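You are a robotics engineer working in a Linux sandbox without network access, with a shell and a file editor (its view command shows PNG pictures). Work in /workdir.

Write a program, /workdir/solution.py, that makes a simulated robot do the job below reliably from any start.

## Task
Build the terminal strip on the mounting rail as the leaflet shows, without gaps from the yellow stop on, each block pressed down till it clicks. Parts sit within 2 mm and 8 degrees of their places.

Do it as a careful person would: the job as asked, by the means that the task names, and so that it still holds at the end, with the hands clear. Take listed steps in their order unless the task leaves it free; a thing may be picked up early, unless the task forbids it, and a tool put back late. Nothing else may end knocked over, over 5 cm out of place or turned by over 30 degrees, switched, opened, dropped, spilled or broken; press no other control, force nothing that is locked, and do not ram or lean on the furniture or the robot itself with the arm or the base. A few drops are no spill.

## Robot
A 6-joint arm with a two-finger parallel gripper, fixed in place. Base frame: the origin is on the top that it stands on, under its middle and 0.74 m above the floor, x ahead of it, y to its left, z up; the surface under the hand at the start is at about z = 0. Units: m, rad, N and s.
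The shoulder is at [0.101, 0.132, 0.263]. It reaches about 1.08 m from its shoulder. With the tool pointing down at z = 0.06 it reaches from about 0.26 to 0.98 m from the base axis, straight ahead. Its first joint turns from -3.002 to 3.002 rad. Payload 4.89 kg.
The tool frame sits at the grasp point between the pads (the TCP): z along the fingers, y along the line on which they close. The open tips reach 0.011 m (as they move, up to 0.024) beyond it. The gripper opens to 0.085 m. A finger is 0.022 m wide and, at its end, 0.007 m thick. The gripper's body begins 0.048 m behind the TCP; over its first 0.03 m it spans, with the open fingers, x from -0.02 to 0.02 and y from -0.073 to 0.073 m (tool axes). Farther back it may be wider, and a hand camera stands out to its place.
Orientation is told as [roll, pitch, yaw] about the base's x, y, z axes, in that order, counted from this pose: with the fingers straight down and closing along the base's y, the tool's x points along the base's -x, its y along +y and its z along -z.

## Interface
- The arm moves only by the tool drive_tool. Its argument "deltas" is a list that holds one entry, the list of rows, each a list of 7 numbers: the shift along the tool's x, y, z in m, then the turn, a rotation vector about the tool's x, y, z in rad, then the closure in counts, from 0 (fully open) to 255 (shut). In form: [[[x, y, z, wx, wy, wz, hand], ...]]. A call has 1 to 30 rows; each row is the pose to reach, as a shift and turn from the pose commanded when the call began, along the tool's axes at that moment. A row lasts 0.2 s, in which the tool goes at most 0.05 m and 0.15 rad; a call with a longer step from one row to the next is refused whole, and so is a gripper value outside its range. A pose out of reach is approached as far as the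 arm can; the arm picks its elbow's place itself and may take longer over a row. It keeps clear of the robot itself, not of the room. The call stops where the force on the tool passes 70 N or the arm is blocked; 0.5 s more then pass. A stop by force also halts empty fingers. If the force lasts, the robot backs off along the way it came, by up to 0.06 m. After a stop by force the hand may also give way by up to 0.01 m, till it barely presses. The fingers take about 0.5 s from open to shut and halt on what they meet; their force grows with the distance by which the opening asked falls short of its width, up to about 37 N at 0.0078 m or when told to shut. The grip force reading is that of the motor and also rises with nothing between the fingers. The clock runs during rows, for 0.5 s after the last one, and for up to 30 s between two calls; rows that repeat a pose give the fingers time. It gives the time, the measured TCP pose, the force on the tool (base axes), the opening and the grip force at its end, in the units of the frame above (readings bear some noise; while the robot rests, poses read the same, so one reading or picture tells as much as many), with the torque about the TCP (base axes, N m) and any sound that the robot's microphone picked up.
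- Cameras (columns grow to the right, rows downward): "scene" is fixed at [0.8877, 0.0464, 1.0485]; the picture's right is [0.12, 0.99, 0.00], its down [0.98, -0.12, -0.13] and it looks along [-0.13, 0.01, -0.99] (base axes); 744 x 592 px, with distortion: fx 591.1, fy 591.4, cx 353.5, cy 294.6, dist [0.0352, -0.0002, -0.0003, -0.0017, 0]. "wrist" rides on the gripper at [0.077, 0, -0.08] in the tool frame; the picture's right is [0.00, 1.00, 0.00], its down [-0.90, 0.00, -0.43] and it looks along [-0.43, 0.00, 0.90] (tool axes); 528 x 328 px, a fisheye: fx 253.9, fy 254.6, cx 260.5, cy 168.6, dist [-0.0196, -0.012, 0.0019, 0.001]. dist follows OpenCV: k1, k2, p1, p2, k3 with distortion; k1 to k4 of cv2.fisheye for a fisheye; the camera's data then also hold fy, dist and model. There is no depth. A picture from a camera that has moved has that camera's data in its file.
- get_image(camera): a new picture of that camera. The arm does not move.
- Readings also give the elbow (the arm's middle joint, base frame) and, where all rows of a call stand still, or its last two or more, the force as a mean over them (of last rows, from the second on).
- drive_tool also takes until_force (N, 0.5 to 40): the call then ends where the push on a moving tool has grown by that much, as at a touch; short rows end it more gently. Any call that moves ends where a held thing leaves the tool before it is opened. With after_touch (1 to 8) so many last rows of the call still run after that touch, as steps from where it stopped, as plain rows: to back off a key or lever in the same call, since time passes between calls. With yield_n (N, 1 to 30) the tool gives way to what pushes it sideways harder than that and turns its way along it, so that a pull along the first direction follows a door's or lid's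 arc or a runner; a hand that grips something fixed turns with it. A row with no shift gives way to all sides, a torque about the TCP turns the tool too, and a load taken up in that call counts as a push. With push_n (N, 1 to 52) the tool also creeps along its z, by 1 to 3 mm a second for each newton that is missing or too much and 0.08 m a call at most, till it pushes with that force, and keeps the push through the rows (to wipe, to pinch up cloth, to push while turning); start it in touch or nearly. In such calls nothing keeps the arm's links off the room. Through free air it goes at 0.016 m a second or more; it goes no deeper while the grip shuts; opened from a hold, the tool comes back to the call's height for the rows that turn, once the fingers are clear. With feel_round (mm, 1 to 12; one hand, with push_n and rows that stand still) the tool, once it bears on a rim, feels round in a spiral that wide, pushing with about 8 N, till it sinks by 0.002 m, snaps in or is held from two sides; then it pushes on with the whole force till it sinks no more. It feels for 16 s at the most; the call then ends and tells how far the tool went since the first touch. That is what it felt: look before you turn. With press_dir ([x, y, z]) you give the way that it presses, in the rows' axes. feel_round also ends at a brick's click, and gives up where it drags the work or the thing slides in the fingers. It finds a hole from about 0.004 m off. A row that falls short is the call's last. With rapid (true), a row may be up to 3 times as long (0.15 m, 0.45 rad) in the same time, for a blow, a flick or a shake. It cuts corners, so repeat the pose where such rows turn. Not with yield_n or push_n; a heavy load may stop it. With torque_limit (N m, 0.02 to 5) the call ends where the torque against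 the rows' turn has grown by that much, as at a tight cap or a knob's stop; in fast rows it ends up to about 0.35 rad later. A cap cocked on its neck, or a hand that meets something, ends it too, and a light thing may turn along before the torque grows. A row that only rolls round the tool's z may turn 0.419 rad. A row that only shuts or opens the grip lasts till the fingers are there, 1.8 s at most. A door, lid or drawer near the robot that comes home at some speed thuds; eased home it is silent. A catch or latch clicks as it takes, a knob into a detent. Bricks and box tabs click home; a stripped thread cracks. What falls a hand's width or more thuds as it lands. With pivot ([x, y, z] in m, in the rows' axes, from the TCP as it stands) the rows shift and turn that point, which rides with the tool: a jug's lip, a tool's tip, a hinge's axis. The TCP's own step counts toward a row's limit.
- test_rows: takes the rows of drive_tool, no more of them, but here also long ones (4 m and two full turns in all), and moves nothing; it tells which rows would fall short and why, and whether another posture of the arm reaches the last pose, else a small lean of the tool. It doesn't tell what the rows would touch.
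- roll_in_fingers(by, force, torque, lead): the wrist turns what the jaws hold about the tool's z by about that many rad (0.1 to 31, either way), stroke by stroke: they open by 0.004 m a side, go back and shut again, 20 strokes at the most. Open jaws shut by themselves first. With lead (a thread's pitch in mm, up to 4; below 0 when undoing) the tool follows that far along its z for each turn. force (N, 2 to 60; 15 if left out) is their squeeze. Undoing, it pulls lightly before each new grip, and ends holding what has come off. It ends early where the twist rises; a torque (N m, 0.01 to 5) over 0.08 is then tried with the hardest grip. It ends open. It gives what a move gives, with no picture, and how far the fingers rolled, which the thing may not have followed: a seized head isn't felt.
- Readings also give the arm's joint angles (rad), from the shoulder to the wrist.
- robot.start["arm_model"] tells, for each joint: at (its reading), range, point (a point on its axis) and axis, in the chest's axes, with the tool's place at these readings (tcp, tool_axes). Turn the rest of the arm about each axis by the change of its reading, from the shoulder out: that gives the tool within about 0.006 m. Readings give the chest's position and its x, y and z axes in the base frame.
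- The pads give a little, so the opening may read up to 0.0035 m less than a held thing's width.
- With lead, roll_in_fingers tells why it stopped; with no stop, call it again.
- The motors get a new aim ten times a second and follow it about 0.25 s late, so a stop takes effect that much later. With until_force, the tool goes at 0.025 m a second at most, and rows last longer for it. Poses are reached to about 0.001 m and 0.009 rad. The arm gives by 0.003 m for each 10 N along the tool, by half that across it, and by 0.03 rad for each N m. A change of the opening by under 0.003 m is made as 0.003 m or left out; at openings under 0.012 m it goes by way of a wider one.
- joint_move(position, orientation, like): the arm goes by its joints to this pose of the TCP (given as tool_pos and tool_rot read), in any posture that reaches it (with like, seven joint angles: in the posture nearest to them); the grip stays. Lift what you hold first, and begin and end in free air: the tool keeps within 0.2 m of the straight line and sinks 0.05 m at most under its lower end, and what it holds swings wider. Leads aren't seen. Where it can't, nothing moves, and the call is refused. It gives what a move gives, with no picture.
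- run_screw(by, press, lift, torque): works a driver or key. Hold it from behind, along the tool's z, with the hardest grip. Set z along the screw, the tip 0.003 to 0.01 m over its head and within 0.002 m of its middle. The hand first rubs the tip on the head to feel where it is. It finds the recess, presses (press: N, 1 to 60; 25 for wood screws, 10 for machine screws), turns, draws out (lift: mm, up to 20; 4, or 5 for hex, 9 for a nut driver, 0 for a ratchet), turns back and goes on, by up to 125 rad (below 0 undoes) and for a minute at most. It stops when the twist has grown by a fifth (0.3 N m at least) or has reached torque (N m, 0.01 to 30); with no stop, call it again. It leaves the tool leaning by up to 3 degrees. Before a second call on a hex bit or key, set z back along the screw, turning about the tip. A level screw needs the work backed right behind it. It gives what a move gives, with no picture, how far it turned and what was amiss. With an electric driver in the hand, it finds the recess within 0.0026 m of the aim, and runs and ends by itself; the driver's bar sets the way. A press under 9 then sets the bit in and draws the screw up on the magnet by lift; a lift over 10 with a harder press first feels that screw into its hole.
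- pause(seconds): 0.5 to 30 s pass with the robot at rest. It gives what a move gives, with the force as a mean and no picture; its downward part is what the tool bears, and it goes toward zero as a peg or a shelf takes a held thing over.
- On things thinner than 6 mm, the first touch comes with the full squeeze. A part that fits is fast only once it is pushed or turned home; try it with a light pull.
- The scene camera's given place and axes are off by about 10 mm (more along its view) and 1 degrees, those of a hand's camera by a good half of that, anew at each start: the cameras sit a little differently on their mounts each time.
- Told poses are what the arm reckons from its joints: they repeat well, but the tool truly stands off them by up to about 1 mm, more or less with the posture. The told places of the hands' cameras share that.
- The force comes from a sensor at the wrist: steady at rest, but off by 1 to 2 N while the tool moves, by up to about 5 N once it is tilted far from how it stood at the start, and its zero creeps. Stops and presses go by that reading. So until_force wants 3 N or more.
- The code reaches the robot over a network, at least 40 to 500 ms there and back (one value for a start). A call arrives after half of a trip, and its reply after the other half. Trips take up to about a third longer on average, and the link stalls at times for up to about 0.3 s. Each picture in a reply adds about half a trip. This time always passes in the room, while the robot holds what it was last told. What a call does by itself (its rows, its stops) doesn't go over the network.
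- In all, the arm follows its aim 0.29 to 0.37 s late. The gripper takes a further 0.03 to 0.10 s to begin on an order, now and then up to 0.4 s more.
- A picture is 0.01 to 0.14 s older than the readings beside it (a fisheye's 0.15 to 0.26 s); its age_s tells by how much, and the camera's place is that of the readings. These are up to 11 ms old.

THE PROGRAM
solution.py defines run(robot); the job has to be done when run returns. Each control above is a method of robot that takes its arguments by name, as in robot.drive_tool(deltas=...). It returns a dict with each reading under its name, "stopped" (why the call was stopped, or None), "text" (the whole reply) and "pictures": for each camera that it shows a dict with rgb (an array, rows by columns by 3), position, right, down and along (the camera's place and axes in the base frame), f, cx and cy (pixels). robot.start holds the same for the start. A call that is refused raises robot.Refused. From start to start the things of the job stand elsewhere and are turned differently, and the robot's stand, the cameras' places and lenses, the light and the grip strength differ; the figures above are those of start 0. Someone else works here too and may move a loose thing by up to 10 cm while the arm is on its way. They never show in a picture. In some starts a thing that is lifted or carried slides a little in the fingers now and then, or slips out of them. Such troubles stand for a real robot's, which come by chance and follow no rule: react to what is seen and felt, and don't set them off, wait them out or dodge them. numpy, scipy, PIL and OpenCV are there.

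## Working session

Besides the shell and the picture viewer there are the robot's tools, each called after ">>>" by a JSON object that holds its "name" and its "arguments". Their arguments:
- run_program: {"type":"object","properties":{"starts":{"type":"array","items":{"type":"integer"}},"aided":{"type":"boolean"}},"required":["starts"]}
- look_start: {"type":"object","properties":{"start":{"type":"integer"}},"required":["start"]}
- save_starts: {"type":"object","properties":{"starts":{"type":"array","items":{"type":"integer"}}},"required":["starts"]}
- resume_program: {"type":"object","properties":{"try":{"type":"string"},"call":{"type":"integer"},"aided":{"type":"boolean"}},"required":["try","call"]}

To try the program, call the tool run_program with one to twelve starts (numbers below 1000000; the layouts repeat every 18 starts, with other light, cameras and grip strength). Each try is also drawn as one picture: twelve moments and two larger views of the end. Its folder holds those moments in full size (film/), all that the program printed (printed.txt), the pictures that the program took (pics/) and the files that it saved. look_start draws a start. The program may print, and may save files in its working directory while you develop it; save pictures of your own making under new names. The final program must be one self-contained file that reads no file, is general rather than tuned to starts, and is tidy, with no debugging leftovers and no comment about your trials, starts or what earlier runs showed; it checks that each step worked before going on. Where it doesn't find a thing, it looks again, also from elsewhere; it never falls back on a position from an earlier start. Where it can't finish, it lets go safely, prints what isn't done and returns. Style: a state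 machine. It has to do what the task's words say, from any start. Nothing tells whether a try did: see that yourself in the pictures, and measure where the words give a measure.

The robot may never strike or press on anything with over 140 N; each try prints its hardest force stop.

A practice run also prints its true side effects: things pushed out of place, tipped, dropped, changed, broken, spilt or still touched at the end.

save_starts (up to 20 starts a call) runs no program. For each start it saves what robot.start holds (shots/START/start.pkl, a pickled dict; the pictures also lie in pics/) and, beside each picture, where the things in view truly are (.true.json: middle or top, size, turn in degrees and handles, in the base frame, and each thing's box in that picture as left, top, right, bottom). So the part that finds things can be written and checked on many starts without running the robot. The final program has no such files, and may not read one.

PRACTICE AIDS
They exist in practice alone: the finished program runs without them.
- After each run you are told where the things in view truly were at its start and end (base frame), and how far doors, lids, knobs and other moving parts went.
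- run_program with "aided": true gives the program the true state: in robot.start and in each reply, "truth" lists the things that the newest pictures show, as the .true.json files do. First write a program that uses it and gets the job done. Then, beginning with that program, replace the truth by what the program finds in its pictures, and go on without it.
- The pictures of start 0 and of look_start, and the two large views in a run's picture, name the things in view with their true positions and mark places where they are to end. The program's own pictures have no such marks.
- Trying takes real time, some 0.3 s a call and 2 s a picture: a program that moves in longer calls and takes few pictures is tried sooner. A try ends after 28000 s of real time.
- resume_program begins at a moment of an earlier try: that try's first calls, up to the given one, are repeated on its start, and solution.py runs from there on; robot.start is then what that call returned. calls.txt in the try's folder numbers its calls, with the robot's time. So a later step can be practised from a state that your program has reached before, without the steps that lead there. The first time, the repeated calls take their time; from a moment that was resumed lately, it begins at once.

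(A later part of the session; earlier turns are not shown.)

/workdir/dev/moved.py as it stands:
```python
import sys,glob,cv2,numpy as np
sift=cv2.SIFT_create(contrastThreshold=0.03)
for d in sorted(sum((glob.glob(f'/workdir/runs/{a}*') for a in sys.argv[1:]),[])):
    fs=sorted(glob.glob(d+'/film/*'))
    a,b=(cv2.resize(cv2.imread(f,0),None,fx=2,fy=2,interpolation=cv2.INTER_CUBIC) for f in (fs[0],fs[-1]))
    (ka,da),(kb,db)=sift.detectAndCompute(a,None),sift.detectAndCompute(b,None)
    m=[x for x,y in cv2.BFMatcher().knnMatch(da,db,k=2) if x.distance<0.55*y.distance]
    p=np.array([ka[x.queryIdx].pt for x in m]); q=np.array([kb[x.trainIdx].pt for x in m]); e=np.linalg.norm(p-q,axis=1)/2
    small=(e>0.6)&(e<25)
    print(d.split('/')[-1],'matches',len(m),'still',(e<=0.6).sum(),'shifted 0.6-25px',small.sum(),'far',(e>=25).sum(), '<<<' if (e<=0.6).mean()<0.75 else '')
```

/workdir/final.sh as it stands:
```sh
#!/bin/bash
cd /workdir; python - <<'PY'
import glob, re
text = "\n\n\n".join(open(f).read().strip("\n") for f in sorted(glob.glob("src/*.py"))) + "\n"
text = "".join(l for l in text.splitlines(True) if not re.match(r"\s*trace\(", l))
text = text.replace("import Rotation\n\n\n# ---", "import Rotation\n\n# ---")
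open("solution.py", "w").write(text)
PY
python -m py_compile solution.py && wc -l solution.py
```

```bash
cd /workdir && ./final.sh && python dev/unused.py | grep -v __init__; awk 'length>120{print FNR}' solution.py; grep -n -i "trace\|truth\|open(\|debug\|TODO" solution.py; sed -n 1,520p solution.py
```

```text
2168 solution.py
"""Builds the terminal strip on the mounting rail.

Models of the board, the trays and the parts are fitted to the pictures. For each seat of the strip, in
the leaflet's order, the state machine (class Job) then goes through

    choose -> inspect -> pick -> bring -> click_in or plug_in -> release -> check_plug -> note_seated

A step that does not work out raises a Setback. The hand then draws back, a lost part is searched for,
and a part that lies badly is set down anew or pushed into the open.
"""

import contextlib
import functools
import itertools
import math
from collections import Counter, namedtuple

import cv2
import numpy as np
from scipy.spatial import ConvexHull
from scipy.spatial.transform import Rotation

# ---------------------------------------------------------------- geometry

MM = 1e-3
UP = np.array([0.0, 0.0, 1.0])
TOOL_DOWN = np.diag([-1.0, 1.0, -1.0])
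SIDE_LIGHT = np.array([0.6, 0.57, 0.5])     # on upright faces, compared with level ones


def pose(rot=None, at=(0.0, 0.0, 0.0)):
    T = np.eye(4)
    if rot is not None:
        T[:3, :3] = rot
    T[:3, 3] = at
    return T


def shift(x=0.0, y=0.0, z=0.0):
    return pose(None, (x, y, z))


def turn(x=0.0, y=0.0, z=0.0):
    """The pose that turns by this rotation vector."""
    return pose(cv2.Rodrigues(np.array([x, y, z], float))[0])


def inv(T):
    return pose(T[:3, :3].T, -T[:3, :3].T @ T[:3, 3])


def carry(T, points):
    return np.asarray(points, float) @ T[:3, :3].T + T[:3, 3]


def rotvec(rot):
    return Rotation.from_matrix(rot[:3, :3]).as_rotvec()


def unit(v):
    return v / (np.linalg.norm(v, axis=-1, keepdims=True) + 1e-12)


def heading(T):
    return math.atan2(T[1, 0], T[0, 0])


def wrap(angle):
    return (angle + math.pi) % (2 * math.pi) - math.pi


def moved(T, by):
    """T shifted in the base frame."""
    return pose(T[:3, :3], T[:3, 3] + by)


def nudged(T, twist):
    """T shifted and turned about its own origin, both along the base's axes."""
    return pose(turn(*twist[3:])[:3, :3] @ T[:3, :3], T[:3, 3] + twist[:3])


def between(A, B, share):
    rot = A[:3, :3] @ turn(*(share * rotvec(inv(A) @ B)))[:3, :3]
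    return pose(rot, A[:3, 3] + share * (B[:3, 3] - A[:3, 3]))


def apart(A, B):
    """Distance and angle between two poses."""
    return np.linalg.norm(A[:3, 3] - B[:3, 3]), np.linalg.norm(rotvec(inv(A) @ B))


# A convex solid; frame holds the axes along which a box fits it best.
Piece = namedtuple("Piece", "corners planes edges paint frame")
Boxes = namedtuple("Boxes", "centres axes halves")


def prism(axis, low, high, outline, paint):
    """A convex outline (mm, over the other two axes) drawn out along an axis."""
    n = len(outline)
    others = [a for a in range(3) if a != axis]
    corners = np.zeros((2 * n, 3))
    corners[:, others] = np.tile(outline, (2, 1))
    corners[:, axis] = [low] * n + [high] * n
    corners *= MM
    along = np.eye(3)[axis]
    middle = corners.mean(0)
    planes = []
    faces = [(-along, 0), (along, n)]
    faces += [(unit(np.cross(corners[(i + 1) % n] - corners[i], along)), i) for i in range(n)]
    for normal, i in faces:
        normal = normal if normal @ (corners[i] - middle) > 0 else -normal
        planes.append([*normal, normal @ corners[i]])
    edges = [e for i in range(n) for e in ((i, (i + 1) % n), (n + i, n + (i + 1) % n), (i, n + i))]
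    return Piece(corners, np.array(planes), edges, paint, np.eye(3))


def box(xs, ys, zs, paint):
    """A box in mm; a single number stands for plus and minus that much."""
    (x0, x1), (y0, y1), (z0, z1) = (sorted(s) if np.ndim(s) else (-s, s) for s in (xs, ys, zs))
    return prism(2, z0, z1, [(x0, y0), (x1, y0), (x1, y1), (x0, y1)], paint)


def slab(half_x, side, paint):
    """A plate across x whose outline is this (y, z) side and its mirror image."""
    return prism(0, -half_x, half_x, side + [(-y, z) for y, z in side[::-1]], paint)


def disc(x, y, z, radius, paint):
    ring = [(x + radius * math.cos(a), y + radius * math.sin(a)) for a in np.arange(8) * math.pi / 4]
    return prism(2, z - 0.5, z + 0.1, ring, paint)


def turned(piece, T):
    rot = T[:3, :3]
    planes = np.c_[piece.planes[:, :3] @ rot.T, piece.planes[:, 3]]
    return Piece(piece.corners @ rot.T, planes, piece.edges, piece.paint, rot @ piece.frame)


def rod(radius, zs, paint):
    """An eight-sided rod along z, made of four boxes."""
    return [turned(box(radius, radius * math.tan(math.pi / 8), zs, paint), turn(z=k * math.pi / 4)) for k in range(4)]


class Shape:
    """A rigid thing made of convex pieces, with points spread along their edges."""

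    SIDES = 10

    def __init__(self, pieces, spacing=1.5 * MM):
        self.pieces = pieces
        self.planes = np.zeros((len(pieces), self.SIDES, 4))
        self.planes[..., 3] = 1.0
        for row, piece in zip(self.planes, pieces):
            row[:len(piece.planes)] = piece.planes
        self.colours = np.array([PAINTS[p.paint] for p in pieces], float)
        self.lows = np.array([p.corners.min(0) for p in pieces])
        self.highs = np.array([p.corners.max(0) for p in pieces])
        self.low, self.high = self.lows.min(0), self.highs.max(0)
        self.middle = (self.low + self.high) / 2
        self.radius = np.linalg.norm(self.high - self.middle)
        self.corners = np.vstack([p.corners for p in pieces])
        spans = [(p.frame, p.corners @ p.frame) for p in pieces]
        self.boxes = Boxes(np.array([frame @ (c.min(0) + c.max(0)) / 2 for frame, c in spans]),
                           np.array([frame.T for frame, _ in spans]),
                           np.array([np.ptp(c, axis=0) / 2 for _, c in spans]))
        ends = [(p.corners[i], p.corners[j]) for p in pieces for i, j in p.edges]
        counts = [int(np.linalg.norm(b - a) / spacing) for a, b in ends]
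        self.points = np.vstack([a + np.outer((np.arange(n) + 1) / (n + 1), b - a)
                                 for (a, b), n in zip(ends, counts)])
        self.tangents = np.repeat([unit(b - a) for a, b in ends], counts, 0)

    def inside(self, points):
        """Whether each point lies in each piece."""
        return (np.einsum("pfk,nk->npf", self.planes[..., :3], points) <= self.planes[..., 3] + 1e-9).all(2)

    def cast(self, eye, rays):
        """Distance, piece and face at which each ray first meets the shape."""
        far = np.full(len(rays), np.inf)
        piece = np.zeros(len(rays), int)
        face = np.zeros(len(rays), int)
        to_middles = (self.lows + self.highs) / 2 - eye
        radii = np.linalg.norm(self.highs - self.lows, axis=1) / 2
        near = (rays @ to_middles.T) ** 2 > (to_middles ** 2).sum(1) - radii ** 2
        for k in np.flatnonzero(near.any(0)):
            rows = np.flatnonzero(near[:, k])
            planes = self.pieces[k].planes
            slope = rays[rows] @ planes[:, :3].T
            slope[np.abs(slope) < 1e-12] = 1e-12
            t = (planes[:, 3] - planes[:, :3] @ eye) / slope
            entries = np.where(slope < 0, t, -np.inf)
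            entry = entries.max(1)
            hit = (entry < np.where(slope > 0, t, np.inf).min(1)) & (entry > 0) & (entry < far[rows] - 1e-7)
            rows = rows[hit]
            far[rows], piece[rows], face[rows] = entry[hit], k, entries[hit].argmax(1)
        return far, piece, face


class Thing:
    """A shape at a pose. The margin is the room left round it because that pose is uncertain."""

    def __init__(self, kind, shape, T, margin=0.0):
        self.kind, self.shape, self.T, self.margin = kind, shape, T, margin

    @property
    def middle(self):
        return carry(self.T, self.shape.middle)


Hits = namedtuple("Hits", "far thing piece normal colour")


def cast(things, eye, rays):
    """What each ray from the eye meets first; thing -1 is the table."""
    n = len(rays)
    far = np.where(rays[:, 2] < -1e-6, (eye[2] + 0.003) / np.maximum(-rays[:, 2], 1e-6), 10.0)
    hits = Hits(far, np.full(n, -1), np.zeros(n, int), np.tile(UP, (n, 1)),
                np.tile(np.array(PAINTS["table"], float), (n, 1)))
    for k, thing in enumerate(things):
        to = thing.middle - eye
        rows = np.flatnonzero((rays @ to) ** 2 > to @ to - thing.shape.radius ** 2)
        if len(rows):
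            rot = thing.T[:3, :3]
            t, piece, face = thing.shape.cast((eye - thing.T[:3, 3]) @ rot, rays[rows] @ rot)
            first = t < far[rows]
            rows, piece = rows[first], piece[first]
            far[rows], hits.thing[rows], hits.piece[rows] = t[first], k, piece
            hits.normal[rows] = thing.shape.planes[piece, face[first], :3] @ rot.T
            hits.colour[rows] = thing.shape.colours[piece]
    return hits


def shaded(hits):
    """The colours to expect at these hits under light from above."""
    return hits.colour * (SIDE_LIGHT + (1 - SIDE_LIGHT) * hits.normal[:, 2:])


def boxes_of(things):
    return joined([(carry(t.T, t.shape.boxes.centres), t.shape.boxes.axes @ t.T[:3, :3].T,
                    t.shape.boxes.halves + t.margin) for t in things])


def joined(groups):
    return Boxes(*(np.concatenate(column) for column in zip(*groups)))


def gaps_between(a, b, shifts, enough=0.02):
    """The least distance between two sets of boxes (below 0 where they overlap) for each shift of the first."""
    reach_a, reach_b = (np.einsum("nij,ni->nj", np.abs(s.axes), s.halves) for s in (a, b))
    offsets = b.centres[None] - a.centres[:, None]
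    astray = np.abs(offsets - (shifts.max(0) + shifts.min(0)) / 2) - np.ptp(shifts, axis=0) / 2
    i, j = np.nonzero((astray - reach_a[:, None] - reach_b[None]).max(2) < enough)
    if len(i) == 0:
        return np.full(len(shifts), enough)
    crossed = np.cross(a.axes[i][:, :, None], b.axes[j][:, None]).reshape(-1, 9, 3)
    lines = np.concatenate([a.axes[i], b.axes[j], unit(crossed)], 1)
    spread = sum((np.abs(lines @ s.axes[k].transpose(0, 2, 1)) * s.halves[k][:, None]).sum(2)
                 for s, k in ((a, i), (b, j)))
    spread[:, 6:][np.linalg.norm(crossed, axis=2) < 1e-6] = np.inf
    gaps = np.abs(lines @ offsets[i, j][..., None] - lines @ shifts.T) - spread[..., None]
    return np.minimum(enough, gaps.max(1).min(0))


def gap_between(a, b, enough=0.02):
    return gaps_between(a, b, np.zeros((1, 3)), enough)[0]


# ------------------------------------------------- the things of the job (mm)

PAINTS = {
    "table": (200, 184, 152), "tray": (214, 203, 178), "board": (90, 122, 100),
    "riser": (55, 95, 72), "steel": (215, 212, 203), "slot": (45, 55, 45),
    "label": (215, 210, 201), "yellow": (235, 205, 40), "grey": (150, 148, 145),
    "red": (215, 56, 47), "blue": (50, 95, 180), "green": (70, 160, 55),
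    "black": (50, 48, 48), "orange": (240, 120, 42), "white": (231, 227, 217),
    "hole": (30, 28, 28), "pin": (205, 198, 180), "hand": (35, 33, 28),
    "paper": (208, 198, 180), "ink": (68, 66, 48), "print": (128, 124, 104),
}
PLATE_TOP = 8.0         # top of the board and of the trays
STOP_FACE = -63.5       # where the strip begins, along the board
FOOT_HEIGHT = 21.8      # height of a clicked block's feet
PLUG_DEPTH = 13.1       # how far a jumper or marker goes into its slot
PITCH_PLAY = 0.2        # a block takes this much more rail than its thickness


def board_pieces():
    pieces = [box(115, 42, (0, PLATE_TOP), "board"), box(95, 13.5, (PLATE_TOP, 20), "riser"),
              box(95, 13.5, (20, 21.4), "steel"), box((-79.4, STOP_FACE), 19.5, (25.5, 43.5), "yellow"),
              box((-93.2, -23.1), (-39.1, -28.9), (7, 8.2), "label")]
    for s in (1, -1):
        pieces += [box(95, (s * 12, s * 13.5), (21.4, 26), "steel"),
                   box(95, (s * 12, s * 17.5), (26, 27.5), "steel")]
    for x in range(-50, 76, 25):
        pieces.append(box((x - 7.5, min(x + 7.5, 78)), 3, (21, 21.5), "slot"))
    return pieces


def feet(half_x, half_y, paint):
    return [box(half_x, (s * 17.8, s * half_y), (0, 6), paint) for s in (1, -1)]


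def terminal_pieces(paint):
    tag = "yellow" if paint == "green" else "white"
    pieces = [box(5.9, 28, (6, 33.5), paint), box(5.9, 14.2, (33.5, 49), paint),
              box(2.6, 4, (48, 49.05), "hole")] + feet(5.9, 24, paint)
    for s in (1, -1):
        pieces += [box(4.3, (s * 5.8, s * 12.2), (48, 49.1), tag), disc(0, s * 22.2, 33.5, 4.2, "hole")]
        if paint == "green":
            pieces += [box(6, (s * 4, s * 23), (11, 27.5), tag)]
    return pieces


def end_stop_pieces():
    return [slab(4.9, [(25, 6), (25, 20), (20, 28)], "black"),
            box(4.9, 14, (28, 44), "black")] + feet(4.9, 24, "black")


def partition_pieces():
    return [box(1.9, 28, (6, 36), "orange"),
            slab(1.9, [(17, 36), (17, 53), (13, 58)], "orange")] + feet(1.9, 24, "orange")


def jumper_pieces():
    pins = [box((s * 4.4, s * 7.8), 2.8, (0, 13.7), "pin") for s in (1, -1)]
    return [box(10.9, 3.9, (13.7, 28), "red")] + pins


def marker_pieces(paint):
    return [box(4.5, 19, (13.2, 29), paint), slab(2, [(3.4, 0), (5.3, 1.8), (5.3, 13.2)], paint)]


# A grip site: the part's axis along which the jaws close, the width there, the two faces' extent
# (low and high, over the other two axes) and the middle between them. A part's first site is its handiest.
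Site = namedtuple("Site", "axis width low high middle", defaults=[0])
# Sides are the part's directions that point up when it lies firmly (half turns about its z aside).
Kind = namedtuple("Kind", "shape paint sites sides stands", defaults=[((1, 0, 0), (0, 1, 0)), True])


def terminal_kind(paint):
    return Kind(Shape(terminal_pieces(paint)), paint,
                [Site(1, 28.4, (-5.9, 33.5), (5.9, 49)), Site(1, 56, (-5.9, 6), (5.9, 33.5)),
                 Site(0, 11.8, (-14.2, 6), (14.2, 49)), Site(2, 43, (-5.9, -14.2), (5.9, 14.2), 27.5)])


def marker_kind(paint):
    return Kind(Shape(marker_pieces(paint), MM), paint,
                [Site(0, 9, (-19, 13.2), (19, 29)), Site(1, 38, (-4.5, 13.2), (4.5, 29)),
                 Site(2, 29, (-2, -3.4), (2, 3.4), 14.5)])


KINDS = {
    "grey terminal": terminal_kind("grey"),
    "red terminal": terminal_kind("red"),
    "blue terminal": terminal_kind("blue"),
    "earth terminal": terminal_kind("green"),
    "end stop": Kind(Shape(end_stop_pieces()), "black",
                     [Site(1, 28, (-4.9, 28), (4.9, 44)), Site(1, 50, (-4.9, 6), (4.9, 20)),
                      Site(0, 9.8, (-14, 6), (14, 44)), Site(2, 38, (-4.9, -14), (4.9, 14), 25)],
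                     sides=((1, 0, 0), (0, 0.9, -0.44))),
    "partition plate": Kind(Shape(partition_pieces()), "orange",
                            [Site(1, 34, (-1.9, 36), (1.9, 53)), Site(1, 56, (-1.9, 6), (1.9, 36)),
                             Site(0, 3.8, (-15, 6), (15, 58)), Site(2, 52, (-1.9, -13), (1.9, 13), 32)],
                            sides=((1, 0, 0),), stands=False),
    "jumper": Kind(Shape(jumper_pieces(), MM), "red",
                   [Site(1, 7.8, (-10.9, 13.7), (10.9, 28)), Site(0, 21.8, (-3.9, 13.7), (3.9, 28)),
                    Site(2, 28, (-7.8, -2.8), (7.8, 2.8), 14)]),
    "white marker": marker_kind("white"),
    "yellow marker": marker_kind("yellow"),
}

# The blocks' slots in the two trays: x, y and what the slot is made for.
TRAY_SLOTS = {
    "first tray": [(-66, 48, "end stop"), (-22, 48, "earth terminal"), (22, 48, "grey terminal"),
                   (66, 48, "blue terminal"), (-22, -48, "grey terminal"), (22, -48, "red terminal")],
    "second tray": [(-66, 48, "red terminal"), (-22, 48, "grey terminal"), (22, 48, "blue terminal"),
                    (66, 48, "earth terminal"), (-22, -48, "partition plate"), (22, -48, "end stop")],
}


def thickness(kind):
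    return round(2 * KINDS[kind].shape.high[0] / MM)


def tray_pieces(name):
    pieces = [box(91.5, 87.5, (0, PLATE_TOP), "tray")]
    for x, y, kind in TRAY_SLOTS[name]:
        half = thickness(kind) / 2
        pieces += [box((x + s * (half + 0.4), x + s * (half + 3.3)), (y - 22, y + 22), (PLATE_TOP, 19.4), "tray")
                   for s in (1, -1)]
    side = 66 if name == "first tray" else -66
    for x, outer, inner in ((side, (5.2, 8.4), (2.4, 5.6)), (-side, (11.1, 6.5), (8.3, 3.6))):
        for (dx, dy), zs, paint in ((outer, (PLATE_TOP, 24.3), "tray"), (inner, (24, 24.4), "hole")):
            pieces.append(box((x - dx, x + dx), (-48 - dy, -48 + dy), zs, paint))
    return pieces


def leaflet_pieces():
    """The leaning sheet on its foot, with the pictures on it; the origin is on its lower edge."""
    def patch(outline, paint, depth=(0, 0.5)):
        return turned(prism(2, *depth, outline, paint), turn(math.radians(60)))

    def blot(u, v, half_width, half_height):
        corners = np.array([(-1, -1), (-1, 1), (1, 1), (1, -1)]) * (half_width, half_height) + (u, v)
        return patch(corners, "ink", (0, 0.8))

    pieces = [patch([(-202, 0), (-202, 306), (220, 306), (220, 0)], "paper", (-3, 0)),
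              box((-202, 220), (3, 155), (0, 3), "paper"),
              patch([(-190, 228), (-175, 246), (-100, 225), (-110, 206)], "ink"),
              patch([(-86, 43), (-68, 70), (-45, 83), (18, 68), (47, 41), (33, 12)], "ink"),
              blot(133, 44, 69, 25), blot(159, 137, 13, 7)]
    pieces += [patch(outline, "print") for outline in (
        [(-190, 277), (-190, 297), (33, 297), (33, 277)],
        [(-75, 194), (-60, 213), (7, 198), (7, 186), (-40, 186)],
        [(20, 197), (36, 217), (108, 198), (108, 186), (63, 186)],
        [(114, 208), (131, 232), (205, 208), (195, 188)],
        [(-195, 116), (-185, 140), (-99, 113), (-104, 97), (-137, 97)],
        [(-93, 116), (-85, 142), (-7, 116), (-14, 96), (-32, 96)],
        [(8, 116), (8, 144), (86, 116), (78, 97), (63, 97)],
        [(110, 97), (113, 134), (183, 116), (190, 94)],
        [(-190, 33), (-170, 57), (-125, 52), (-101, 31), (-110, 13)],
        [(60, 83), (60, 92), (141, 92), (141, 83)])]
    pieces += [blot(u, v, half_width, 13) for u, v, half_width in (
        (-44, 222, 5), (59, 220, 10), (158, 231, 6), (-145, 134, 8), (-43, 134, 8), (58, 134, 7))]
    pieces += [blot(u, v, 3.5, 7) for u in (-190, -88, -3, 13, 99, 115, 200) for v in (262, 174)]
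    return pieces


FIXTURES = {
    "board": Shape(board_pieces(), 2.5 * MM),
    "first tray": Shape(tray_pieces("first tray"), 2.5 * MM),
    "second tray": Shape(tray_pieces("second tray"), 2.5 * MM),
    "leaflet": Shape(leaflet_pieces(), 20 * MM),
}

# The leaflet's steps 2 to 7, from the yellow stop on.
STRIP = ["end stop", "grey terminal", "grey terminal", "grey terminal", "earth terminal",
         "partition plate", "red terminal", "red terminal", "blue terminal", "blue terminal",
         "earth terminal", "end stop"]
# Its steps 8 and 9: a plug, and the blocks of the strip that take it.
PLUGS = [("jumper", (6, 7)), ("jumper", (8, 9)), ("white marker", (0,)), ("yellow marker", (11,))]

Seat = namedtuple("Seat", "kind T hosts")


def leaflet_seats():
    """Every part's place in the board's frame, in the order of the leaflet."""
    seats, x = [], STOP_FACE
    for kind in STRIP:
        pitch = thickness(kind) + PITCH_PLAY
        seats.append(Seat(kind, shift((x + pitch / 2) * MM, 0, FOOT_HEIGHT * MM), ()))
        x += pitch
    for kind, hosts in PLUGS:
        host_top = FOOT_HEIGHT * MM + KINDS[STRIP[hosts[0]]].shape.high[2]
        x = np.mean([seats[h].T[0, 3] for h in hosts])
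        seats.append(Seat(kind, shift(x, 0, host_top - PLUG_DEPTH * MM), hosts))
    return seats


SEATS = leaflet_seats()


def stocked(name, T):
    """A fixture at this pose, with the blocks that its slots are made for."""
    blocks = [Thing(kind, KINDS[kind].shape, T @ shift(x * MM, y * MM, PLATE_TOP * MM))
              for x, y, kind in TRAY_SLOTS.get(name, [])]
    return [Thing(name, FIXTURES[name], T)] + blocks


# ------------------------------------------------------------------ pictures


class Mount:
    """The small correction of a camera's told pose, in the camera's own frame."""

    def __init__(self):
        self.T = np.eye(4)


class View:
    """A picture with its camera. Colours are scaled so that the table has its usual colour."""

    def __init__(self, picture, mount, robot=()):
        axes = np.array([picture["right"], picture["down"], picture["along"]], float).T
        self.told = pose(Rotation.from_matrix(axes).as_matrix(), picture["position"])
        self.mount, self.robot = mount, list(robot)
        self.fisheye = picture["model"] == "fisheye"
        self.K = np.array([[picture["f"], 0, picture["cx"]], [0, picture["fy"], picture["cy"]], [0, 0, 1]])
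        self.dist = np.array(picture["dist"], float)
        raw = np.asarray(picture["rgb"], np.float32)
        self.height, self.width = raw.shape[:2]
        self.valid = np.zeros(raw.shape[:2], bool)
        self.valid[4:-4, 4:-4] = True
        if self.fisheye:
            rows, columns = np.indices(raw.shape[:2])
            self.valid &= np.hypot(columns - self.K[0, 2], rows - self.K[1, 2]) < 0.93 * self.K[0, 0]
        self.rgb = raw * (np.array(PAINTS["table"]) / self.table_colour(raw)).astype(np.float32)

    def table_colour(self, raw):
        """The commonest bright, warm colour."""
        pixels = raw[self.valid][::7]
        pixels = pixels[pixels.sum(1) > 200]
        if len(pixels) < 50:
            return np.array(PAINTS["table"], float)
        hues = tint(pixels)[:, :2]
        warm = (np.abs(hues - tint(PAINTS["table"])[:2]) < 0.06).all(1)
        if warm.sum() > 50:
            pixels, hues = pixels[warm], hues[warm]
        tries = hues[::max(1, len(hues) // 60)]
        near = np.linalg.norm(hues[None] - tries[:, None], axis=2) < 0.012
        return np.median(pixels[near[near.sum(1).argmax()]], axis=0)

    @property
    def T(self):
        return self.told @ self.mount.T

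    @property
    def eye(self):
        return self.T[:3, 3]

    def project(self, points):
        T = self.T
```

>>> {"name": "run_program", "arguments": {"starts": [306,307,308,309,310,311,312,313,314]}}

```text
start 306: the program ran to its end; ended at 663 s after 359 calls; force stops 0; side effects: none; picture: runs/038_start306/film.png
truly, at the start (base frame, m): jumper bridge middle [0.441, -0.195, 0.014], turned 70.0 degrees; white group marker middle [0.646, -0.019, 0.009], turned 57.0 degrees; jumper bridge middle [0.767, 0.192, 0.014], turned -69.0 degrees; yellow group marker middle [0.885, 0.421, 0.015], turned -147.0 degrees; end stop middle [0.482, -0.122, 0.03], turned 57.0 degrees; grey terminal middle [0.531, -0.049, 0.033], turned 57.0 degrees; grey terminal middle [0.587, -0.138, 0.033], turned 57.0 degrees; grey terminal middle [0.796, 0.316, 0.033], turned 45.0 degrees; earth terminal middle [0.507, -0.086, 0.033], turned 57.0 degrees; partition plate middle [0.863, 0.247, 0.037], turned 45.0 degrees; red terminal middle [0.611, -0.102, 0.033], turned 57.0 degrees; red terminal middle [0.765, 0.285, 0.033], turned 45.0 degrees; blue terminal middle [0.555, -0.012, 0.033], turned 57.0 degrees; blue terminal middle [0.827, 0.346, 0.033], turned 45.0 degrees; earth terminal middle [0.859, 0.377, 0.033], turned 45.0 degrees; end stop middle [0.895, 0.278, 0.03], turned 45.0 degrees
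truly, at the end (base frame, m): jumper bridge middle [0.704, 0.124, 0.072], turned -135.0 degrees; white group marker middle [0.638, 0.058, 0.067], turned 44.0 degrees; jumper bridge middle [0.688, 0.108, 0.072], turned -135.0 degrees; yellow group marker middle [0.725, 0.146, 0.067], turned -135.0 degrees; end stop middle [0.726, 0.146, 0.044], turned 45.0 degrees; grey terminal middle [0.654, 0.074, 0.046], turned 45.0 degrees; grey terminal middle [0.663, 0.083, 0.046], turned 45.0 degrees; grey terminal middle [0.646, 0.066, 0.046], turned 45.0 degrees; earth terminal middle [0.718, 0.138, 0.046], turned 45.0 degrees; partition plate middle [0.677, 0.097, 0.051], turned 46.0 degrees; red terminal middle [0.692, 0.112, 0.046], turned 45.0 degrees; red terminal middle [0.683, 0.103, 0.046], turned 45.0 degrees; blue terminal middle [0.709, 0.129, 0.046], turned 46.0 degrees; blue terminal middle [0.7, 0.12, 0.046], turned 45.0 degrees; earth terminal middle [0.672, 0.092, 0.046], turned 45.0 degrees; end stop middle [0.638, 0.058, 0.044], turned 45.0 degrees
The terminal strip is built.

start 307: the program ran to its end; ended at 772 s after 387 calls; force stops 0; side effects: none; picture: runs/038_start307/film.png
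truly, at the start (base frame, m): jumper bridge middle [0.755, 0.691, 0.011], turned 35.0 degrees; white group marker middle [0.643, 0.452, 0.015], turned -167.0 degrees; jumper bridge middle [0.416, 0.248, 0.014], turned -36.0 degrees; yellow group marker middle [0.482, 0.301, 0.013], turned 135.0 degrees; end stop middle [0.705, 0.661, 0.03], turned -134.0 degrees; grey terminal middle [0.644, 0.598, 0.033], turned -134.0 degrees; grey terminal middle [0.605, 0.696, 0.033], turned -134.0 degrees; grey terminal middle [0.363, 0.161, 0.033], turned -157.0 degrees; earth terminal middle [0.674, 0.63, 0.033], turned -134.0 degrees; partition plate middle [0.326, 0.249, 0.037], turned -157.0 degrees; red terminal middle [0.574, 0.664, 0.033], turned -134.0 degrees; red terminal middle [0.404, 0.178, 0.033], turned -157.0 degrees; blue terminal middle [0.613, 0.566, 0.033], turned -134.0 degrees; blue terminal middle [0.323, 0.144, 0.033], turned -157.0 degrees; earth terminal middle [0.282, 0.127, 0.033], turned -157.0 degrees; end stop middle [0.286, 0.232, 0.03], turned -157.0 degrees
truly, at the end (base frame, m): jumper bridge middle [0.498, 0.371, 0.072], turned -135.0 degrees; white group marker middle [0.565, 0.437, 0.067], turned -135.0 degrees; jumper bridge middle [0.515, 0.388, 0.072], turned -135.0 degrees; yellow group marker middle [0.477, 0.35, 0.067], turned 45.0 degrees; end stop middle [0.477, 0.349, 0.044], turned -135.0 degrees; grey terminal middle [0.556, 0.429, 0.046], turned -135.0 degrees; grey terminal middle [0.539, 0.412, 0.046], turned -135.0 degrees; grey terminal middle [0.548, 0.421, 0.046], turned -135.0 degrees; earth terminal middle [0.531, 0.403, 0.046], turned -135.0 degrees; partition plate middle [0.525, 0.397, 0.051], turned -135.0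 degrees; red terminal middle [0.51, 0.383, 0.046], turned -135.0 degrees; red terminal middle [0.519, 0.392, 0.046], turned -135.0 degrees; blue terminal middle [0.502, 0.374, 0.046], turned -135.0 degrees; blue terminal middle [0.493, 0.366, 0.046], turned -135.0 degrees; earth terminal middle [0.484, 0.357, 0.046], turned 45.0 degrees; end stop middle [0.564, 0.437, 0.044], turned -135.0 degrees
The terminal strip is built.

start 308: the program ran to its end; ended at 649 s after 355 calls; force stops 0; side effects: none; picture: runs/038_start308/film.png
truly, at the start (base frame, m): jumper bridge middle [0.848, -0.43, 0.014], turned 35.0 degrees; white group marker middle [0.446, -0.436, 0.015], turned 72.0 degrees; jumper bridge middle [0.381, -0.223, 0.014], turned 178.0 degrees; yellow group marker middle [0.573, -0.271, 0.015], turned -137.0 degrees; end stop middle [0.798, -0.488, 0.03], turned 170.0 degrees; grey terminal middle [0.712, -0.473, 0.033], turned 170.0 degrees; grey terminal middle [0.771, -0.386, 0.033], turned 170.0 degrees; grey terminal middle [0.247, -0.512, 0.033], turned 170.0 degrees; earth terminal middle [0.755, -0.48, 0.033], turned 170.0 degrees; partition plate middle [0.263, -0.418, 0.037], turned 170.0 degrees; red terminal middle [0.728, -0.378, 0.033], turned 170.0 degrees; red terminal middle [0.29, -0.52, 0.033], turned 170.0 degrees; blue terminal middle [0.668, -0.465, 0.033], turned 170.0 degrees; blue terminal middle [0.204, -0.505, 0.033], turned 170.0 degrees; earth terminal middle [0.16, -0.497, 0.033], turned 170.0 degrees; end stop middle [0.22, -0.41, 0.03], turned 170.0 degrees
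truly, at the end (base frame, m): jumper bridge middle [0.464, -0.34, 0.072], turned 0.0 degrees; white group marker middle [0.558, -0.34, 0.067], turned 0.0 degrees; jumper bridge middle [0.488, -0.34, 0.072], turned -180.0 degrees; yellow group marker middle [0.434, -0.34, 0.067], turned 179.0 degrees; end stop middle [0.558, -0.34, 0.044], turned -180.0 degrees; grey terminal middle [0.547, -0.34, 0.046], turned -179.0 degrees; grey terminal middle [0.535, -0.34, 0.046], turned -180.0 degrees; grey terminal middle [0.523, -0.34, 0.046], turned -180.0 degrees; earth terminal middle [0.51, -0.34, 0.046], turned -180.0 degrees; partition plate middle [0.502, -0.34, 0.051], turned -180.0 degrees; red terminal middle [0.494, -0.34, 0.046], turned -180.0 degrees; red terminal middle [0.482, -0.34, 0.046], turned -180.0 degrees; blue terminal middle [0.47, -0.34, 0.046], turned -180.0 degrees; blue terminal middle [0.457, -0.34, 0.046], turned -180.0 degrees; earth terminal middle [0.445, -0.34, 0.046], turned -180.0 degrees; end stop middle [0.434, -0.34, 0.044], turned -179.0 degrees
The terminal strip is built.

start 309: the program ran to its end; ended at 709 s after 365 calls; force stops 0; side effects: none; picture: runs/038_start309/film.png
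truly, at the start (base frame, m): jumper bridge middle [0.683, 0.667, 0.022], turned 177.0 degrees; white group marker middle [0.657, 0.374, 0.015], turned -10.0 degrees; jumper bridge middle [0.406, 0.356, 0.014], turned 151.0 degrees; yellow group marker middle [0.532, 0.306, 0.015], turned 21.0 degrees; end stop middle [0.739, 0.608, 0.03], turned -120.0 degrees; grey terminal middle [0.695, 0.531, 0.033], turned -120.0 degrees; grey terminal middle [0.633, 0.617, 0.033], turned -120.0 degrees; grey terminal middle [0.389, 0.196, 0.033], turned -136.0 degrees; earth terminal middle [0.717, 0.569, 0.033], turned -120.0 degrees; partition plate middle [0.323, 0.266, 0.037], turned -136.0 degrees; red terminal middle [0.612, 0.578, 0.033], turned -120.0 degrees; red terminal middle [0.421, 0.226, 0.033], turned -136.0 degrees; blue terminal middle [0.673, 0.493, 0.033], turned -120.0 degrees; blue terminal middle [0.357, 0.166, 0.033], turned -136.0 degrees; earth terminal middle [0.325, 0.135, 0.033], turned -136.0 degrees; end stop middle [0.291, 0.235, 0.03], turned -136.0 degrees
truly, at the end (base frame, m): jumper bridge middle [0.498, 0.37, 0.072], turned -135.0 degrees; white group marker middle [0.564, 0.437, 0.067], turned 46.0 degrees; jumper bridge middle [0.515, 0.388, 0.072], turned -135.0 degrees; yellow group marker middle [0.477, 0.35, 0.067], turned 45.0 degrees; end stop middle [0.476, 0.349, 0.044], turned -135.0 degrees; grey terminal middle [0.548, 0.421, 0.046], turned -136.0 degrees; grey terminal middle [0.556, 0.429, 0.046], turned -135.0 degrees; grey terminal middle [0.539, 0.412, 0.046], turned -135.0 degrees; earth terminal middle [0.53, 0.403, 0.046], turned -135.0 degrees; partition plate middle [0.525, 0.398, 0.051], turned -135.0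 degrees; red terminal middle [0.519, 0.392, 0.046], turned -135.0 degrees; red terminal middle [0.51, 0.383, 0.046], turned -135.0 degrees; blue terminal middle [0.502, 0.375, 0.046], turned -135.0 degrees; blue terminal middle [0.493, 0.366, 0.046], turned -135.0 degrees; earth terminal middle [0.484, 0.357, 0.046], turned -135.0 degrees; end stop middle [0.564, 0.437, 0.044], turned -135.0 degrees
The terminal strip is built.

start 310: the program ran to its end; ended at 716 s after 361 calls; force stops 0; side effects: none; picture: runs/038_start310/film.png
truly, at the start (base frame, m): jumper bridge middle [0.585, 0.487, 0.014], turned 100.0 degrees; white group marker middle [0.445, 0.339, 0.015], turned -102.0 degrees; jumper bridge middle [0.551, 0.216, 0.014], turned -62.0 degrees; yellow group marker middle [0.506, 0.439, 0.015], turned 174.0 degrees; end stop middle [0.798, 0.628, 0.03], turned -119.0 degrees; grey terminal middle [0.755, 0.551, 0.033], turned -119.0 degrees; grey terminal middle [0.693, 0.636, 0.033], turned -119.0 degrees; grey terminal middle [0.411, 0.161, 0.033], turned -142.0 degrees; earth terminal middle [0.777, 0.589, 0.033], turned -119.0 degrees; partition plate middle [0.352, 0.237, 0.037], turned -142.0 degrees; red terminal middle [0.671, 0.597, 0.033], turned -119.0 degrees; red terminal middle [0.446, 0.188, 0.033], turned -142.0 degrees; blue terminal middle [0.734, 0.512, 0.033], turned -119.0 degrees; blue terminal middle [0.376, 0.134, 0.033], turned -142.0 degrees; earth terminal middle [0.341, 0.107, 0.033], turned -142.0 degrees; end stop middle [0.317, 0.21, 0.03], turned -142.0 degrees
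truly, at the end (base frame, m): jumper bridge middle [0.55, 0.352, 0.072], turned 45.0 degrees; white group marker middle [0.6, 0.402, 0.067], turned -135.0 degrees; jumper bridge middle [0.533, 0.335, 0.072], turned 45.0 degrees; yellow group marker middle [0.512, 0.313, 0.067], turned -135.0 degrees; end stop middle [0.512, 0.314, 0.044], turned -135.0 degrees; grey terminal middle [0.592, 0.394, 0.046], turned -135.0 degrees; grey terminal middle [0.583, 0.385, 0.046], turned -135.0 degrees; grey terminal middle [0.574, 0.377, 0.046], turned -135.0 degrees; earth terminal middle [0.52, 0.322, 0.046], turned -135.0 degrees; partition plate middle [0.56, 0.362, 0.051], turned -135.0 degrees; red terminal middle [0.554, 0.356, 0.046], turned -135.0 degrees; red terminal middle [0.546, 0.348, 0.046], turned -135.0 degrees; blue terminal middle [0.537, 0.339, 0.046], turned -135.0 degrees; blue terminal middle [0.528, 0.331, 0.046], turned -135.0 degrees; earth terminal middle [0.566, 0.368, 0.046], turned -135.0 degrees; end stop middle [0.6, 0.402, 0.044], turned -135.0 degrees
The terminal strip is built.

start 311: the program ran to its end; ended at 688 s after 360 calls; force stops 0; side effects: none; picture: runs/038_start311/film.png
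truly, at the start (base frame, m): jumper bridge middle [0.276, -0.812, 0.014], turned -118.0 degrees; white group marker middle [0.29, -0.574, 0.015], turned -137.0 degrees; jumper bridge middle [0.337, -0.451, 0.014], turned -163.0 degrees; yellow group marker middle [0.422, -0.337, 0.015], turned -55.0 degrees; end stop middle [0.464, -0.868, 0.03], turned 95.0 degrees; grey terminal middle [0.456, -0.78, 0.033], turned 95.0 degrees; grey terminal middle [0.555, -0.816, 0.033], turned 95.0 degrees; grey terminal middle [0.34, -0.306, 0.033], turned 124.0 degrees; earth terminal middle [0.46, -0.824, 0.033], turned 95.0 degrees; partition plate middle [0.419, -0.252, 0.037], turned 124.0 degrees; red terminal middle [0.552, -0.772, 0.033], turned 95.0 degrees; red terminal middle [0.365, -0.342, 0.033], turned 124.0 degrees; blue terminal middle [0.452, -0.737, 0.033], turned 95.0 degrees; blue terminal middle [0.315, -0.27, 0.033], turned 124.0 degrees; earth terminal middle [0.29, -0.234, 0.033], turned 124.0 degrees; end stop middle [0.394, -0.216, 0.03], turned 124.0 degrees
truly, at the end (base frame, m): jumper bridge middle [0.41, -0.538, 0.072], turned -91.0 degrees; white group marker middle [0.41, -0.608, 0.067], turned -90.0 degrees; jumper bridge middle [0.41, -0.514, 0.072], turned 90.0 degrees; yellow group marker middle [0.41, -0.484, 0.067], turned -90.0 degrees; end stop middle [0.41, -0.484, 0.044], turned 90.0 degrees; grey terminal middle [0.41, -0.597, 0.046], turned 90.0 degrees; grey terminal middle [0.41, -0.572, 0.046], turned 90.0 degrees; grey terminal middle [0.41, -0.585, 0.046], turned 90.0 degrees; earth terminal middle [0.41, -0.495, 0.046], turned 90.0 degrees; partition plate middle [0.41, -0.552, 0.051], turned 90.0 degrees; red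 terminal middle [0.41, -0.532, 0.046], turned 89.0 degrees; red terminal middle [0.41, -0.544, 0.046], turned 90.0 degrees; blue terminal middle [0.41, -0.519, 0.046], turned 89.0 degrees; blue terminal middle [0.41, -0.507, 0.046], turned 90.0 degrees; earth terminal middle [0.41, -0.56, 0.046], turned -90.0 degrees; end stop middle [0.41, -0.608, 0.044], turned 90.0 degrees
The terminal strip is built.

start 312: the program ran to its end; ended at 704 s after 358 calls; force stops 0; side effects: none; picture: runs/038_start312/film.png
truly, at the start (base frame, m): jumper bridge middle [0.544, -0.271, 0.014], turned -47.0 degrees; white group marker middle [0.417, -0.107, 0.015], turned 155.0 degrees; jumper bridge middle [0.651, -0.309, 0.014], turned -34.0 degrees; yellow group marker middle [0.78, -0.151, 0.015], turned -60.0 degrees; end stop middle [0.601, 0.114, 0.03], turned -61.0 degrees; grey terminal middle [0.643, 0.036, 0.033], turned -61.0 degrees; grey terminal middle [0.538, 0.029, 0.033], turned -61.0 degrees; grey terminal middle [0.87, -0.289, 0.033], turned -54.0 degrees; earth terminal middle [0.622, 0.075, 0.033], turned -61.0 degrees; partition plate middle [0.793, -0.346, 0.037], turned -54.0 degrees; red terminal middle [0.559, -0.01, 0.033], turned -61.0 degrees; red terminal middle [0.844, -0.253, 0.033], turned -54.0 degrees; blue terminal middle [0.665, -0.002, 0.033], turned -61.0 degrees; blue terminal middle [0.896, -0.325, 0.033], turned -54.0 degrees; earth terminal middle [0.922, -0.36, 0.033], turned -54.0 degrees; end stop middle [0.819, -0.381, 0.03], turned -54.0 degrees
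truly, at the end (base frame, m): jumper bridge middle [0.673, -0.192, 0.072], turned -45.0 degrees; white group marker middle [0.623, -0.143, 0.067], turned 135.0 degrees; jumper bridge middle [0.69, -0.209, 0.072], turned -45.0 degrees; yellow group marker middle [0.712, -0.23, 0.067], turned -45.0 degrees; end stop middle [0.711, -0.231, 0.044], turned -45.0 degrees; grey terminal middle [0.649, -0.168, 0.046], turned -46.0 degrees; grey terminal middle [0.64, -0.159, 0.046], turned -45.0 degrees; grey terminal middle [0.632, -0.151, 0.046], turned -45.0 degrees; earth terminal middle [0.657, -0.177, 0.046], turned -45.0 degrees; partition plate middle [0.663, -0.182, 0.051], turned -45.0 degrees; red terminal middle [0.678, -0.197, 0.046], turned -45.0 degrees; red terminal middle [0.669, -0.188, 0.046], turned -46.0 degrees; blue terminal middle [0.695, -0.214, 0.046], turned -45.0 degrees; blue terminal middle [0.686, -0.205, 0.046], turned -45.0 degrees; earth terminal middle [0.703, -0.223, 0.046], turned -45.0 degrees; end stop middle [0.624, -0.143, 0.044], turned -45.0 degrees
The terminal strip is built.

start 313: the program ran to its end; ended at 921 s after 428 calls; force stops 0; side effects: none; picture: runs/038_start313/film.png
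truly, at the start (base frame, m): jumper bridge middle [0.197, -0.419, 0.014], turned 38.0 degrees; white group marker middle [0.62, -0.49, 0.015], turned 80.0 degrees; jumper bridge middle [0.826, -0.556, 0.014], turned 7.0 degrees; yellow group marker middle [0.925, -0.322, 0.015], turned -156.0 degrees; end stop middle [0.252, -0.448, 0.03], turned 8.0 degrees; grey terminal middle [0.339, -0.435, 0.033], turned 8.0 degrees; grey terminal middle [0.309, -0.537, 0.033], turned 8.0 degrees; grey terminal middle [0.777, -0.354, 0.033], turned -8.0 degrees; earth terminal middle [0.295, -0.442, 0.033], turned 8.0 degrees; partition plate middle [0.764, -0.449, 0.037], turned -8.0 degrees; red terminal middle [0.353, -0.53, 0.033], turned 8.0 degrees; red terminal middle [0.734, -0.348, 0.033], turned -8.0 degrees; blue terminal middle [0.382, -0.429, 0.033], turned 8.0 degrees; blue terminal middle [0.821, -0.36, 0.033], turned -8.0 degrees; earth terminal middle [0.865, -0.366, 0.033], turned -8.0 degrees; end stop middle [0.808, -0.455, 0.03], turned -8.0 degrees
truly, at the end (base frame, m): jumper bridge middle [0.562, -0.41, 0.072], turned 180.0 degrees; white group marker middle [0.492, -0.41, 0.067], turned 0.0 degrees; jumper bridge middle [0.586, -0.41, 0.072], turned 0.0 degrees; yellow group marker middle [0.616, -0.41, 0.067], turned -180.0 degrees; end stop middle [0.616, -0.41, 0.044], turned 1.0 degrees; grey terminal middle [0.503, -0.41, 0.046], turned 0.0 degrees; grey terminal middle [0.528, -0.41, 0.046], turned 0.0 degrees; grey terminal middle [0.515, -0.41, 0.046], turned 0.0 degrees; earth terminal middle [0.605, -0.41, 0.046], turned 1.0 degrees; partition plate middle [0.548, -0.41, 0.051], turned 0.0 degrees; red terminal middle [0.556,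 -0.41, 0.046], turned 0.0 degrees; red terminal middle [0.568, -0.41, 0.046], turned 180.0 degrees; blue terminal middle [0.593, -0.41, 0.046], turned 0.0 degrees; blue terminal middle [0.58, -0.41, 0.046], turned 0.0 degrees; earth terminal middle [0.54, -0.41, 0.046], turned 0.0 degrees; end stop middle [0.492, -0.41, 0.044], turned 0.0 degrees
Setback: no clear way leads there
Setback: the move was stopped: stopped in row 7: the held thing left the tool; the commanded pose is now the measured one
The terminal strip is built.

start 314: the program ran to its end; ended at 655 s after 360 calls; force stops 0; side effects: none; picture: runs/038_start314/film.png
truly, at the start (base frame, m): jumper bridge middle [0.699, 0.386, 0.014], turned -32.0 degrees; white group marker middle [0.555, 0.503, 0.015], turned 44.0 degrees; jumper bridge middle [0.448, 0.346, 0.014], turned 129.0 degrees; yellow group marker middle [0.607, 0.237, 0.015], turned -146.0 degrees; end stop middle [0.727, 0.615, 0.03], turned -142.0 degrees; grey terminal middle [0.658, 0.561, 0.033], turned -142.0 degrees; grey terminal middle [0.633, 0.663, 0.033], turned -142.0 degrees; grey terminal middle [0.439, 0.133, 0.033], turned -154.0 degrees; earth terminal middle [0.692, 0.588, 0.033], turned -142.0 degrees; partition plate middle [0.397, 0.22, 0.037], turned -154.0 degrees; red terminal middle [0.598, 0.636, 0.033], turned -142.0 degrees; red terminal middle [0.478, 0.152, 0.033], turned -154.0 degrees; blue terminal middle [0.623, 0.533, 0.033], turned -142.0 degrees; blue terminal middle [0.399, 0.114, 0.033], turned -154.0 degrees; earth terminal middle [0.359, 0.095, 0.033], turned -154.0 degrees; end stop middle [0.358, 0.201, 0.03], turned -154.0 degrees
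truly, at the end (base frame, m): jumper bridge middle [0.533, 0.335, 0.072], turned 45.0 degrees; white group marker middle [0.599, 0.402, 0.067], turned 46.0 degrees; jumper bridge middle [0.551, 0.352, 0.072], turned 45.0 degrees; yellow group marker middle [0.512, 0.314, 0.067], turned -135.0 degrees; end stop middle [0.512, 0.314, 0.044], turned -135.0 degrees; grey terminal middle [0.592, 0.394, 0.046], turned -135.0 degrees; grey terminal middle [0.575, 0.377, 0.046], turned -135.0 degrees; grey terminal middle [0.583, 0.385, 0.046], turned -135.0 degrees; earth terminal middle [0.566, 0.368, 0.046], turned -135.0 degrees; partition plate middle [0.56, 0.362, 0.051], turned -135.0 degrees; red terminal middle [0.546, 0.348, 0.046], turned -135.0 degrees; red terminal middle [0.554, 0.356, 0.046], turned -135.0 degrees; blue terminal middle [0.537, 0.339, 0.046], turned -135.0 degrees; blue terminal middle [0.528, 0.33, 0.046], turned -135.0 degrees; earth terminal middle [0.52, 0.322, 0.046], turned -135.0 degrees; end stop middle [0.6, 0.402, 0.044], turned -136.0 degrees
The terminal strip is built.
```

```bash
cd /workdir && python dev/moved.py 038; ls runs/038_start313; cat runs/038_start313/printed.txt | cut -c1-300
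```

```text
038_start306 matches 706 still 702 shifted 0.6-25px 2 far 2 
038_start307 matches 838 still 831 shifted 0.6-25px 2 far 5 
038_start308 matches 1069 still 1061 shifted 0.6-25px 4 far 4 
038_start309 matches 789 still 780 shifted 0.6-25px 4 far 5 
038_start310 matches 1008 still 1004 shifted 0.6-25px 2 far 2 
038_start311 matches 387 still 385 shifted 0.6-25px 1 far 1 
038_start312 matches 1079 still 1074 shifted 0.6-25px 2 far 3 
038_start313 matches 895 still 883 shifted 0.6-25px 10 far 2 
038_start314 matches 715 still 709 shifted 0.6-25px 2 far 4 
calls.txt
film
film.png
pics
printed.txt
solution.py
Setback: no clear way leads there
Setback: the move was stopped: stopped in row 7: the held thing left the tool; the commanded pose is now the measured one
The terminal strip is built.
```

View /workdir/runs/038_start313/film.png

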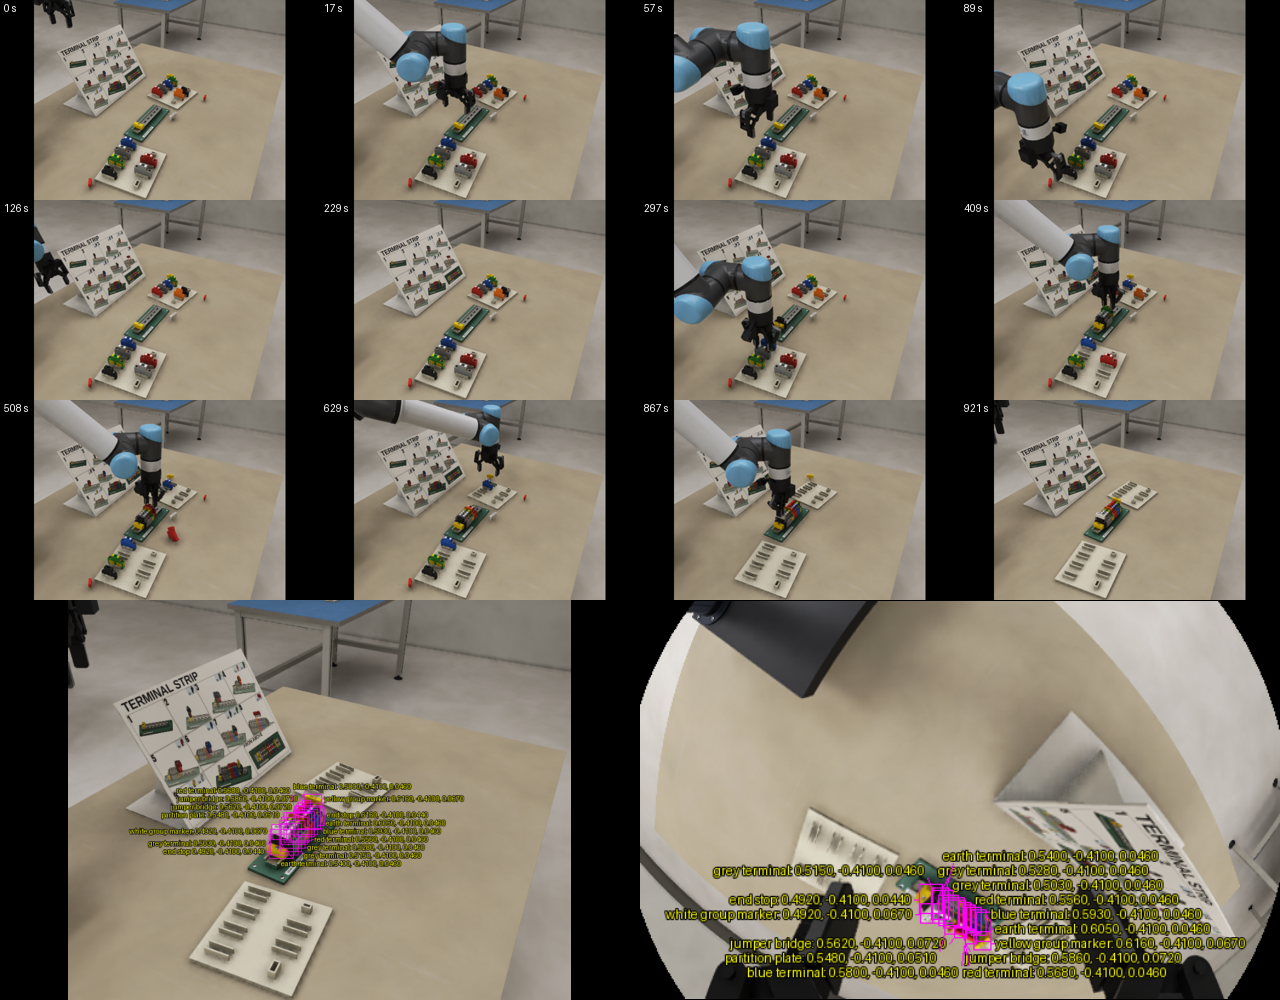

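```bash
cd /workdir && sed -n 1,90p runs/038_start313/calls.txt | cut -c1-160
```

```text
1 0.1 s get_image
2 7.5 s drive_tool
3 7.7 s get_image
4 12.2 s drive_tool
5 12.4 s get_image
6 17.0 s drive_tool
7 17.2 s get_image
8 20.2 s drive_tool
9 20.4 s get_image
10 25.2 s drive_tool
11 25.4 s get_image
12 32.9 s drive_tool
13 35.8 s drive_tool
14 36.0 s get_image
15 38.9 s drive_tool
16 39.1 s get_image
17 43.8 s drive_tool
18 44.0 s get_image
19 50.4 s drive_tool
20 50.6 s get_image
21 56.9 s drive_tool
22 57.1 s get_image
23 64.8 s drive_tool
24 65.0 s get_image
25 72.3 s drive_tool
26 72.5 s get_image
27 79.1 s drive_tool
28 79.3 s get_image
29 82.9 s drive_tool
30 83.1 s get_image
31 89.3 s drive_tool
32 89.5 s get_image
33 94.3 s drive_tool
34 94.5 s get_image
35 97.3 s drive_tool
36 97.5 s get_image
37 103.0 s drive_tool
38 103.2 s get_image
39 106.7 s drive_tool
40 106.9 s get_image
41 117.1 s drive_tool
42 118.4 s drive_tool
43 118.6 s get_image
44 125.5 s drive_tool
45 125.8 s get_image
46 157.7 s drive_tool
47 157.9 s get_image
48 165.2 s drive_tool
49 165.3 s get_image
50 173.8 s drive_tool
51 174.0 s get_image
52 178.0 s drive_tool
53 178.2 s get_image
54 186.2 s drive_tool
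55 186.4 s get_image
56 193.3 s drive_tool
57 193.5 s get_image
58 225.3 s drive_tool
59 229.0 s drive_tool
60 229.2 s get_image
61 234.1 s drive_tool
62 234.3 s get_image
63 241.0 s drive_tool
64 241.2 s get_image
65 249.6 s drive_tool
66 250.6 s drive_tool
67 250.8 s get_image
68 255.0 s drive_tool
69 255.2 s get_image
70 258.9 s drive_tool
71 259.1 s get_image
72 261.0 s drive_tool
73 264.4 s drive_tool
74 265.7 s drive_tool
75 267.2 s drive_tool
76 268.8 s drive_tool
77 271.7 s drive_tool
78 271.9 s get_image
79 274.2 s drive_tool
80 276.6 s drive_tool
81 277.7 s drive_tool
82 280.7 s drive_tool
83 282.0 s drive_tool
84 283.1 s drive_tool
85 284.1 s drive_tool
86 285.4 s drive_tool
87 286.6 s drive_tool
88 288.1 s drive_tool
89 289.3 s drive_tool
90 292.0 s drive_tool
```

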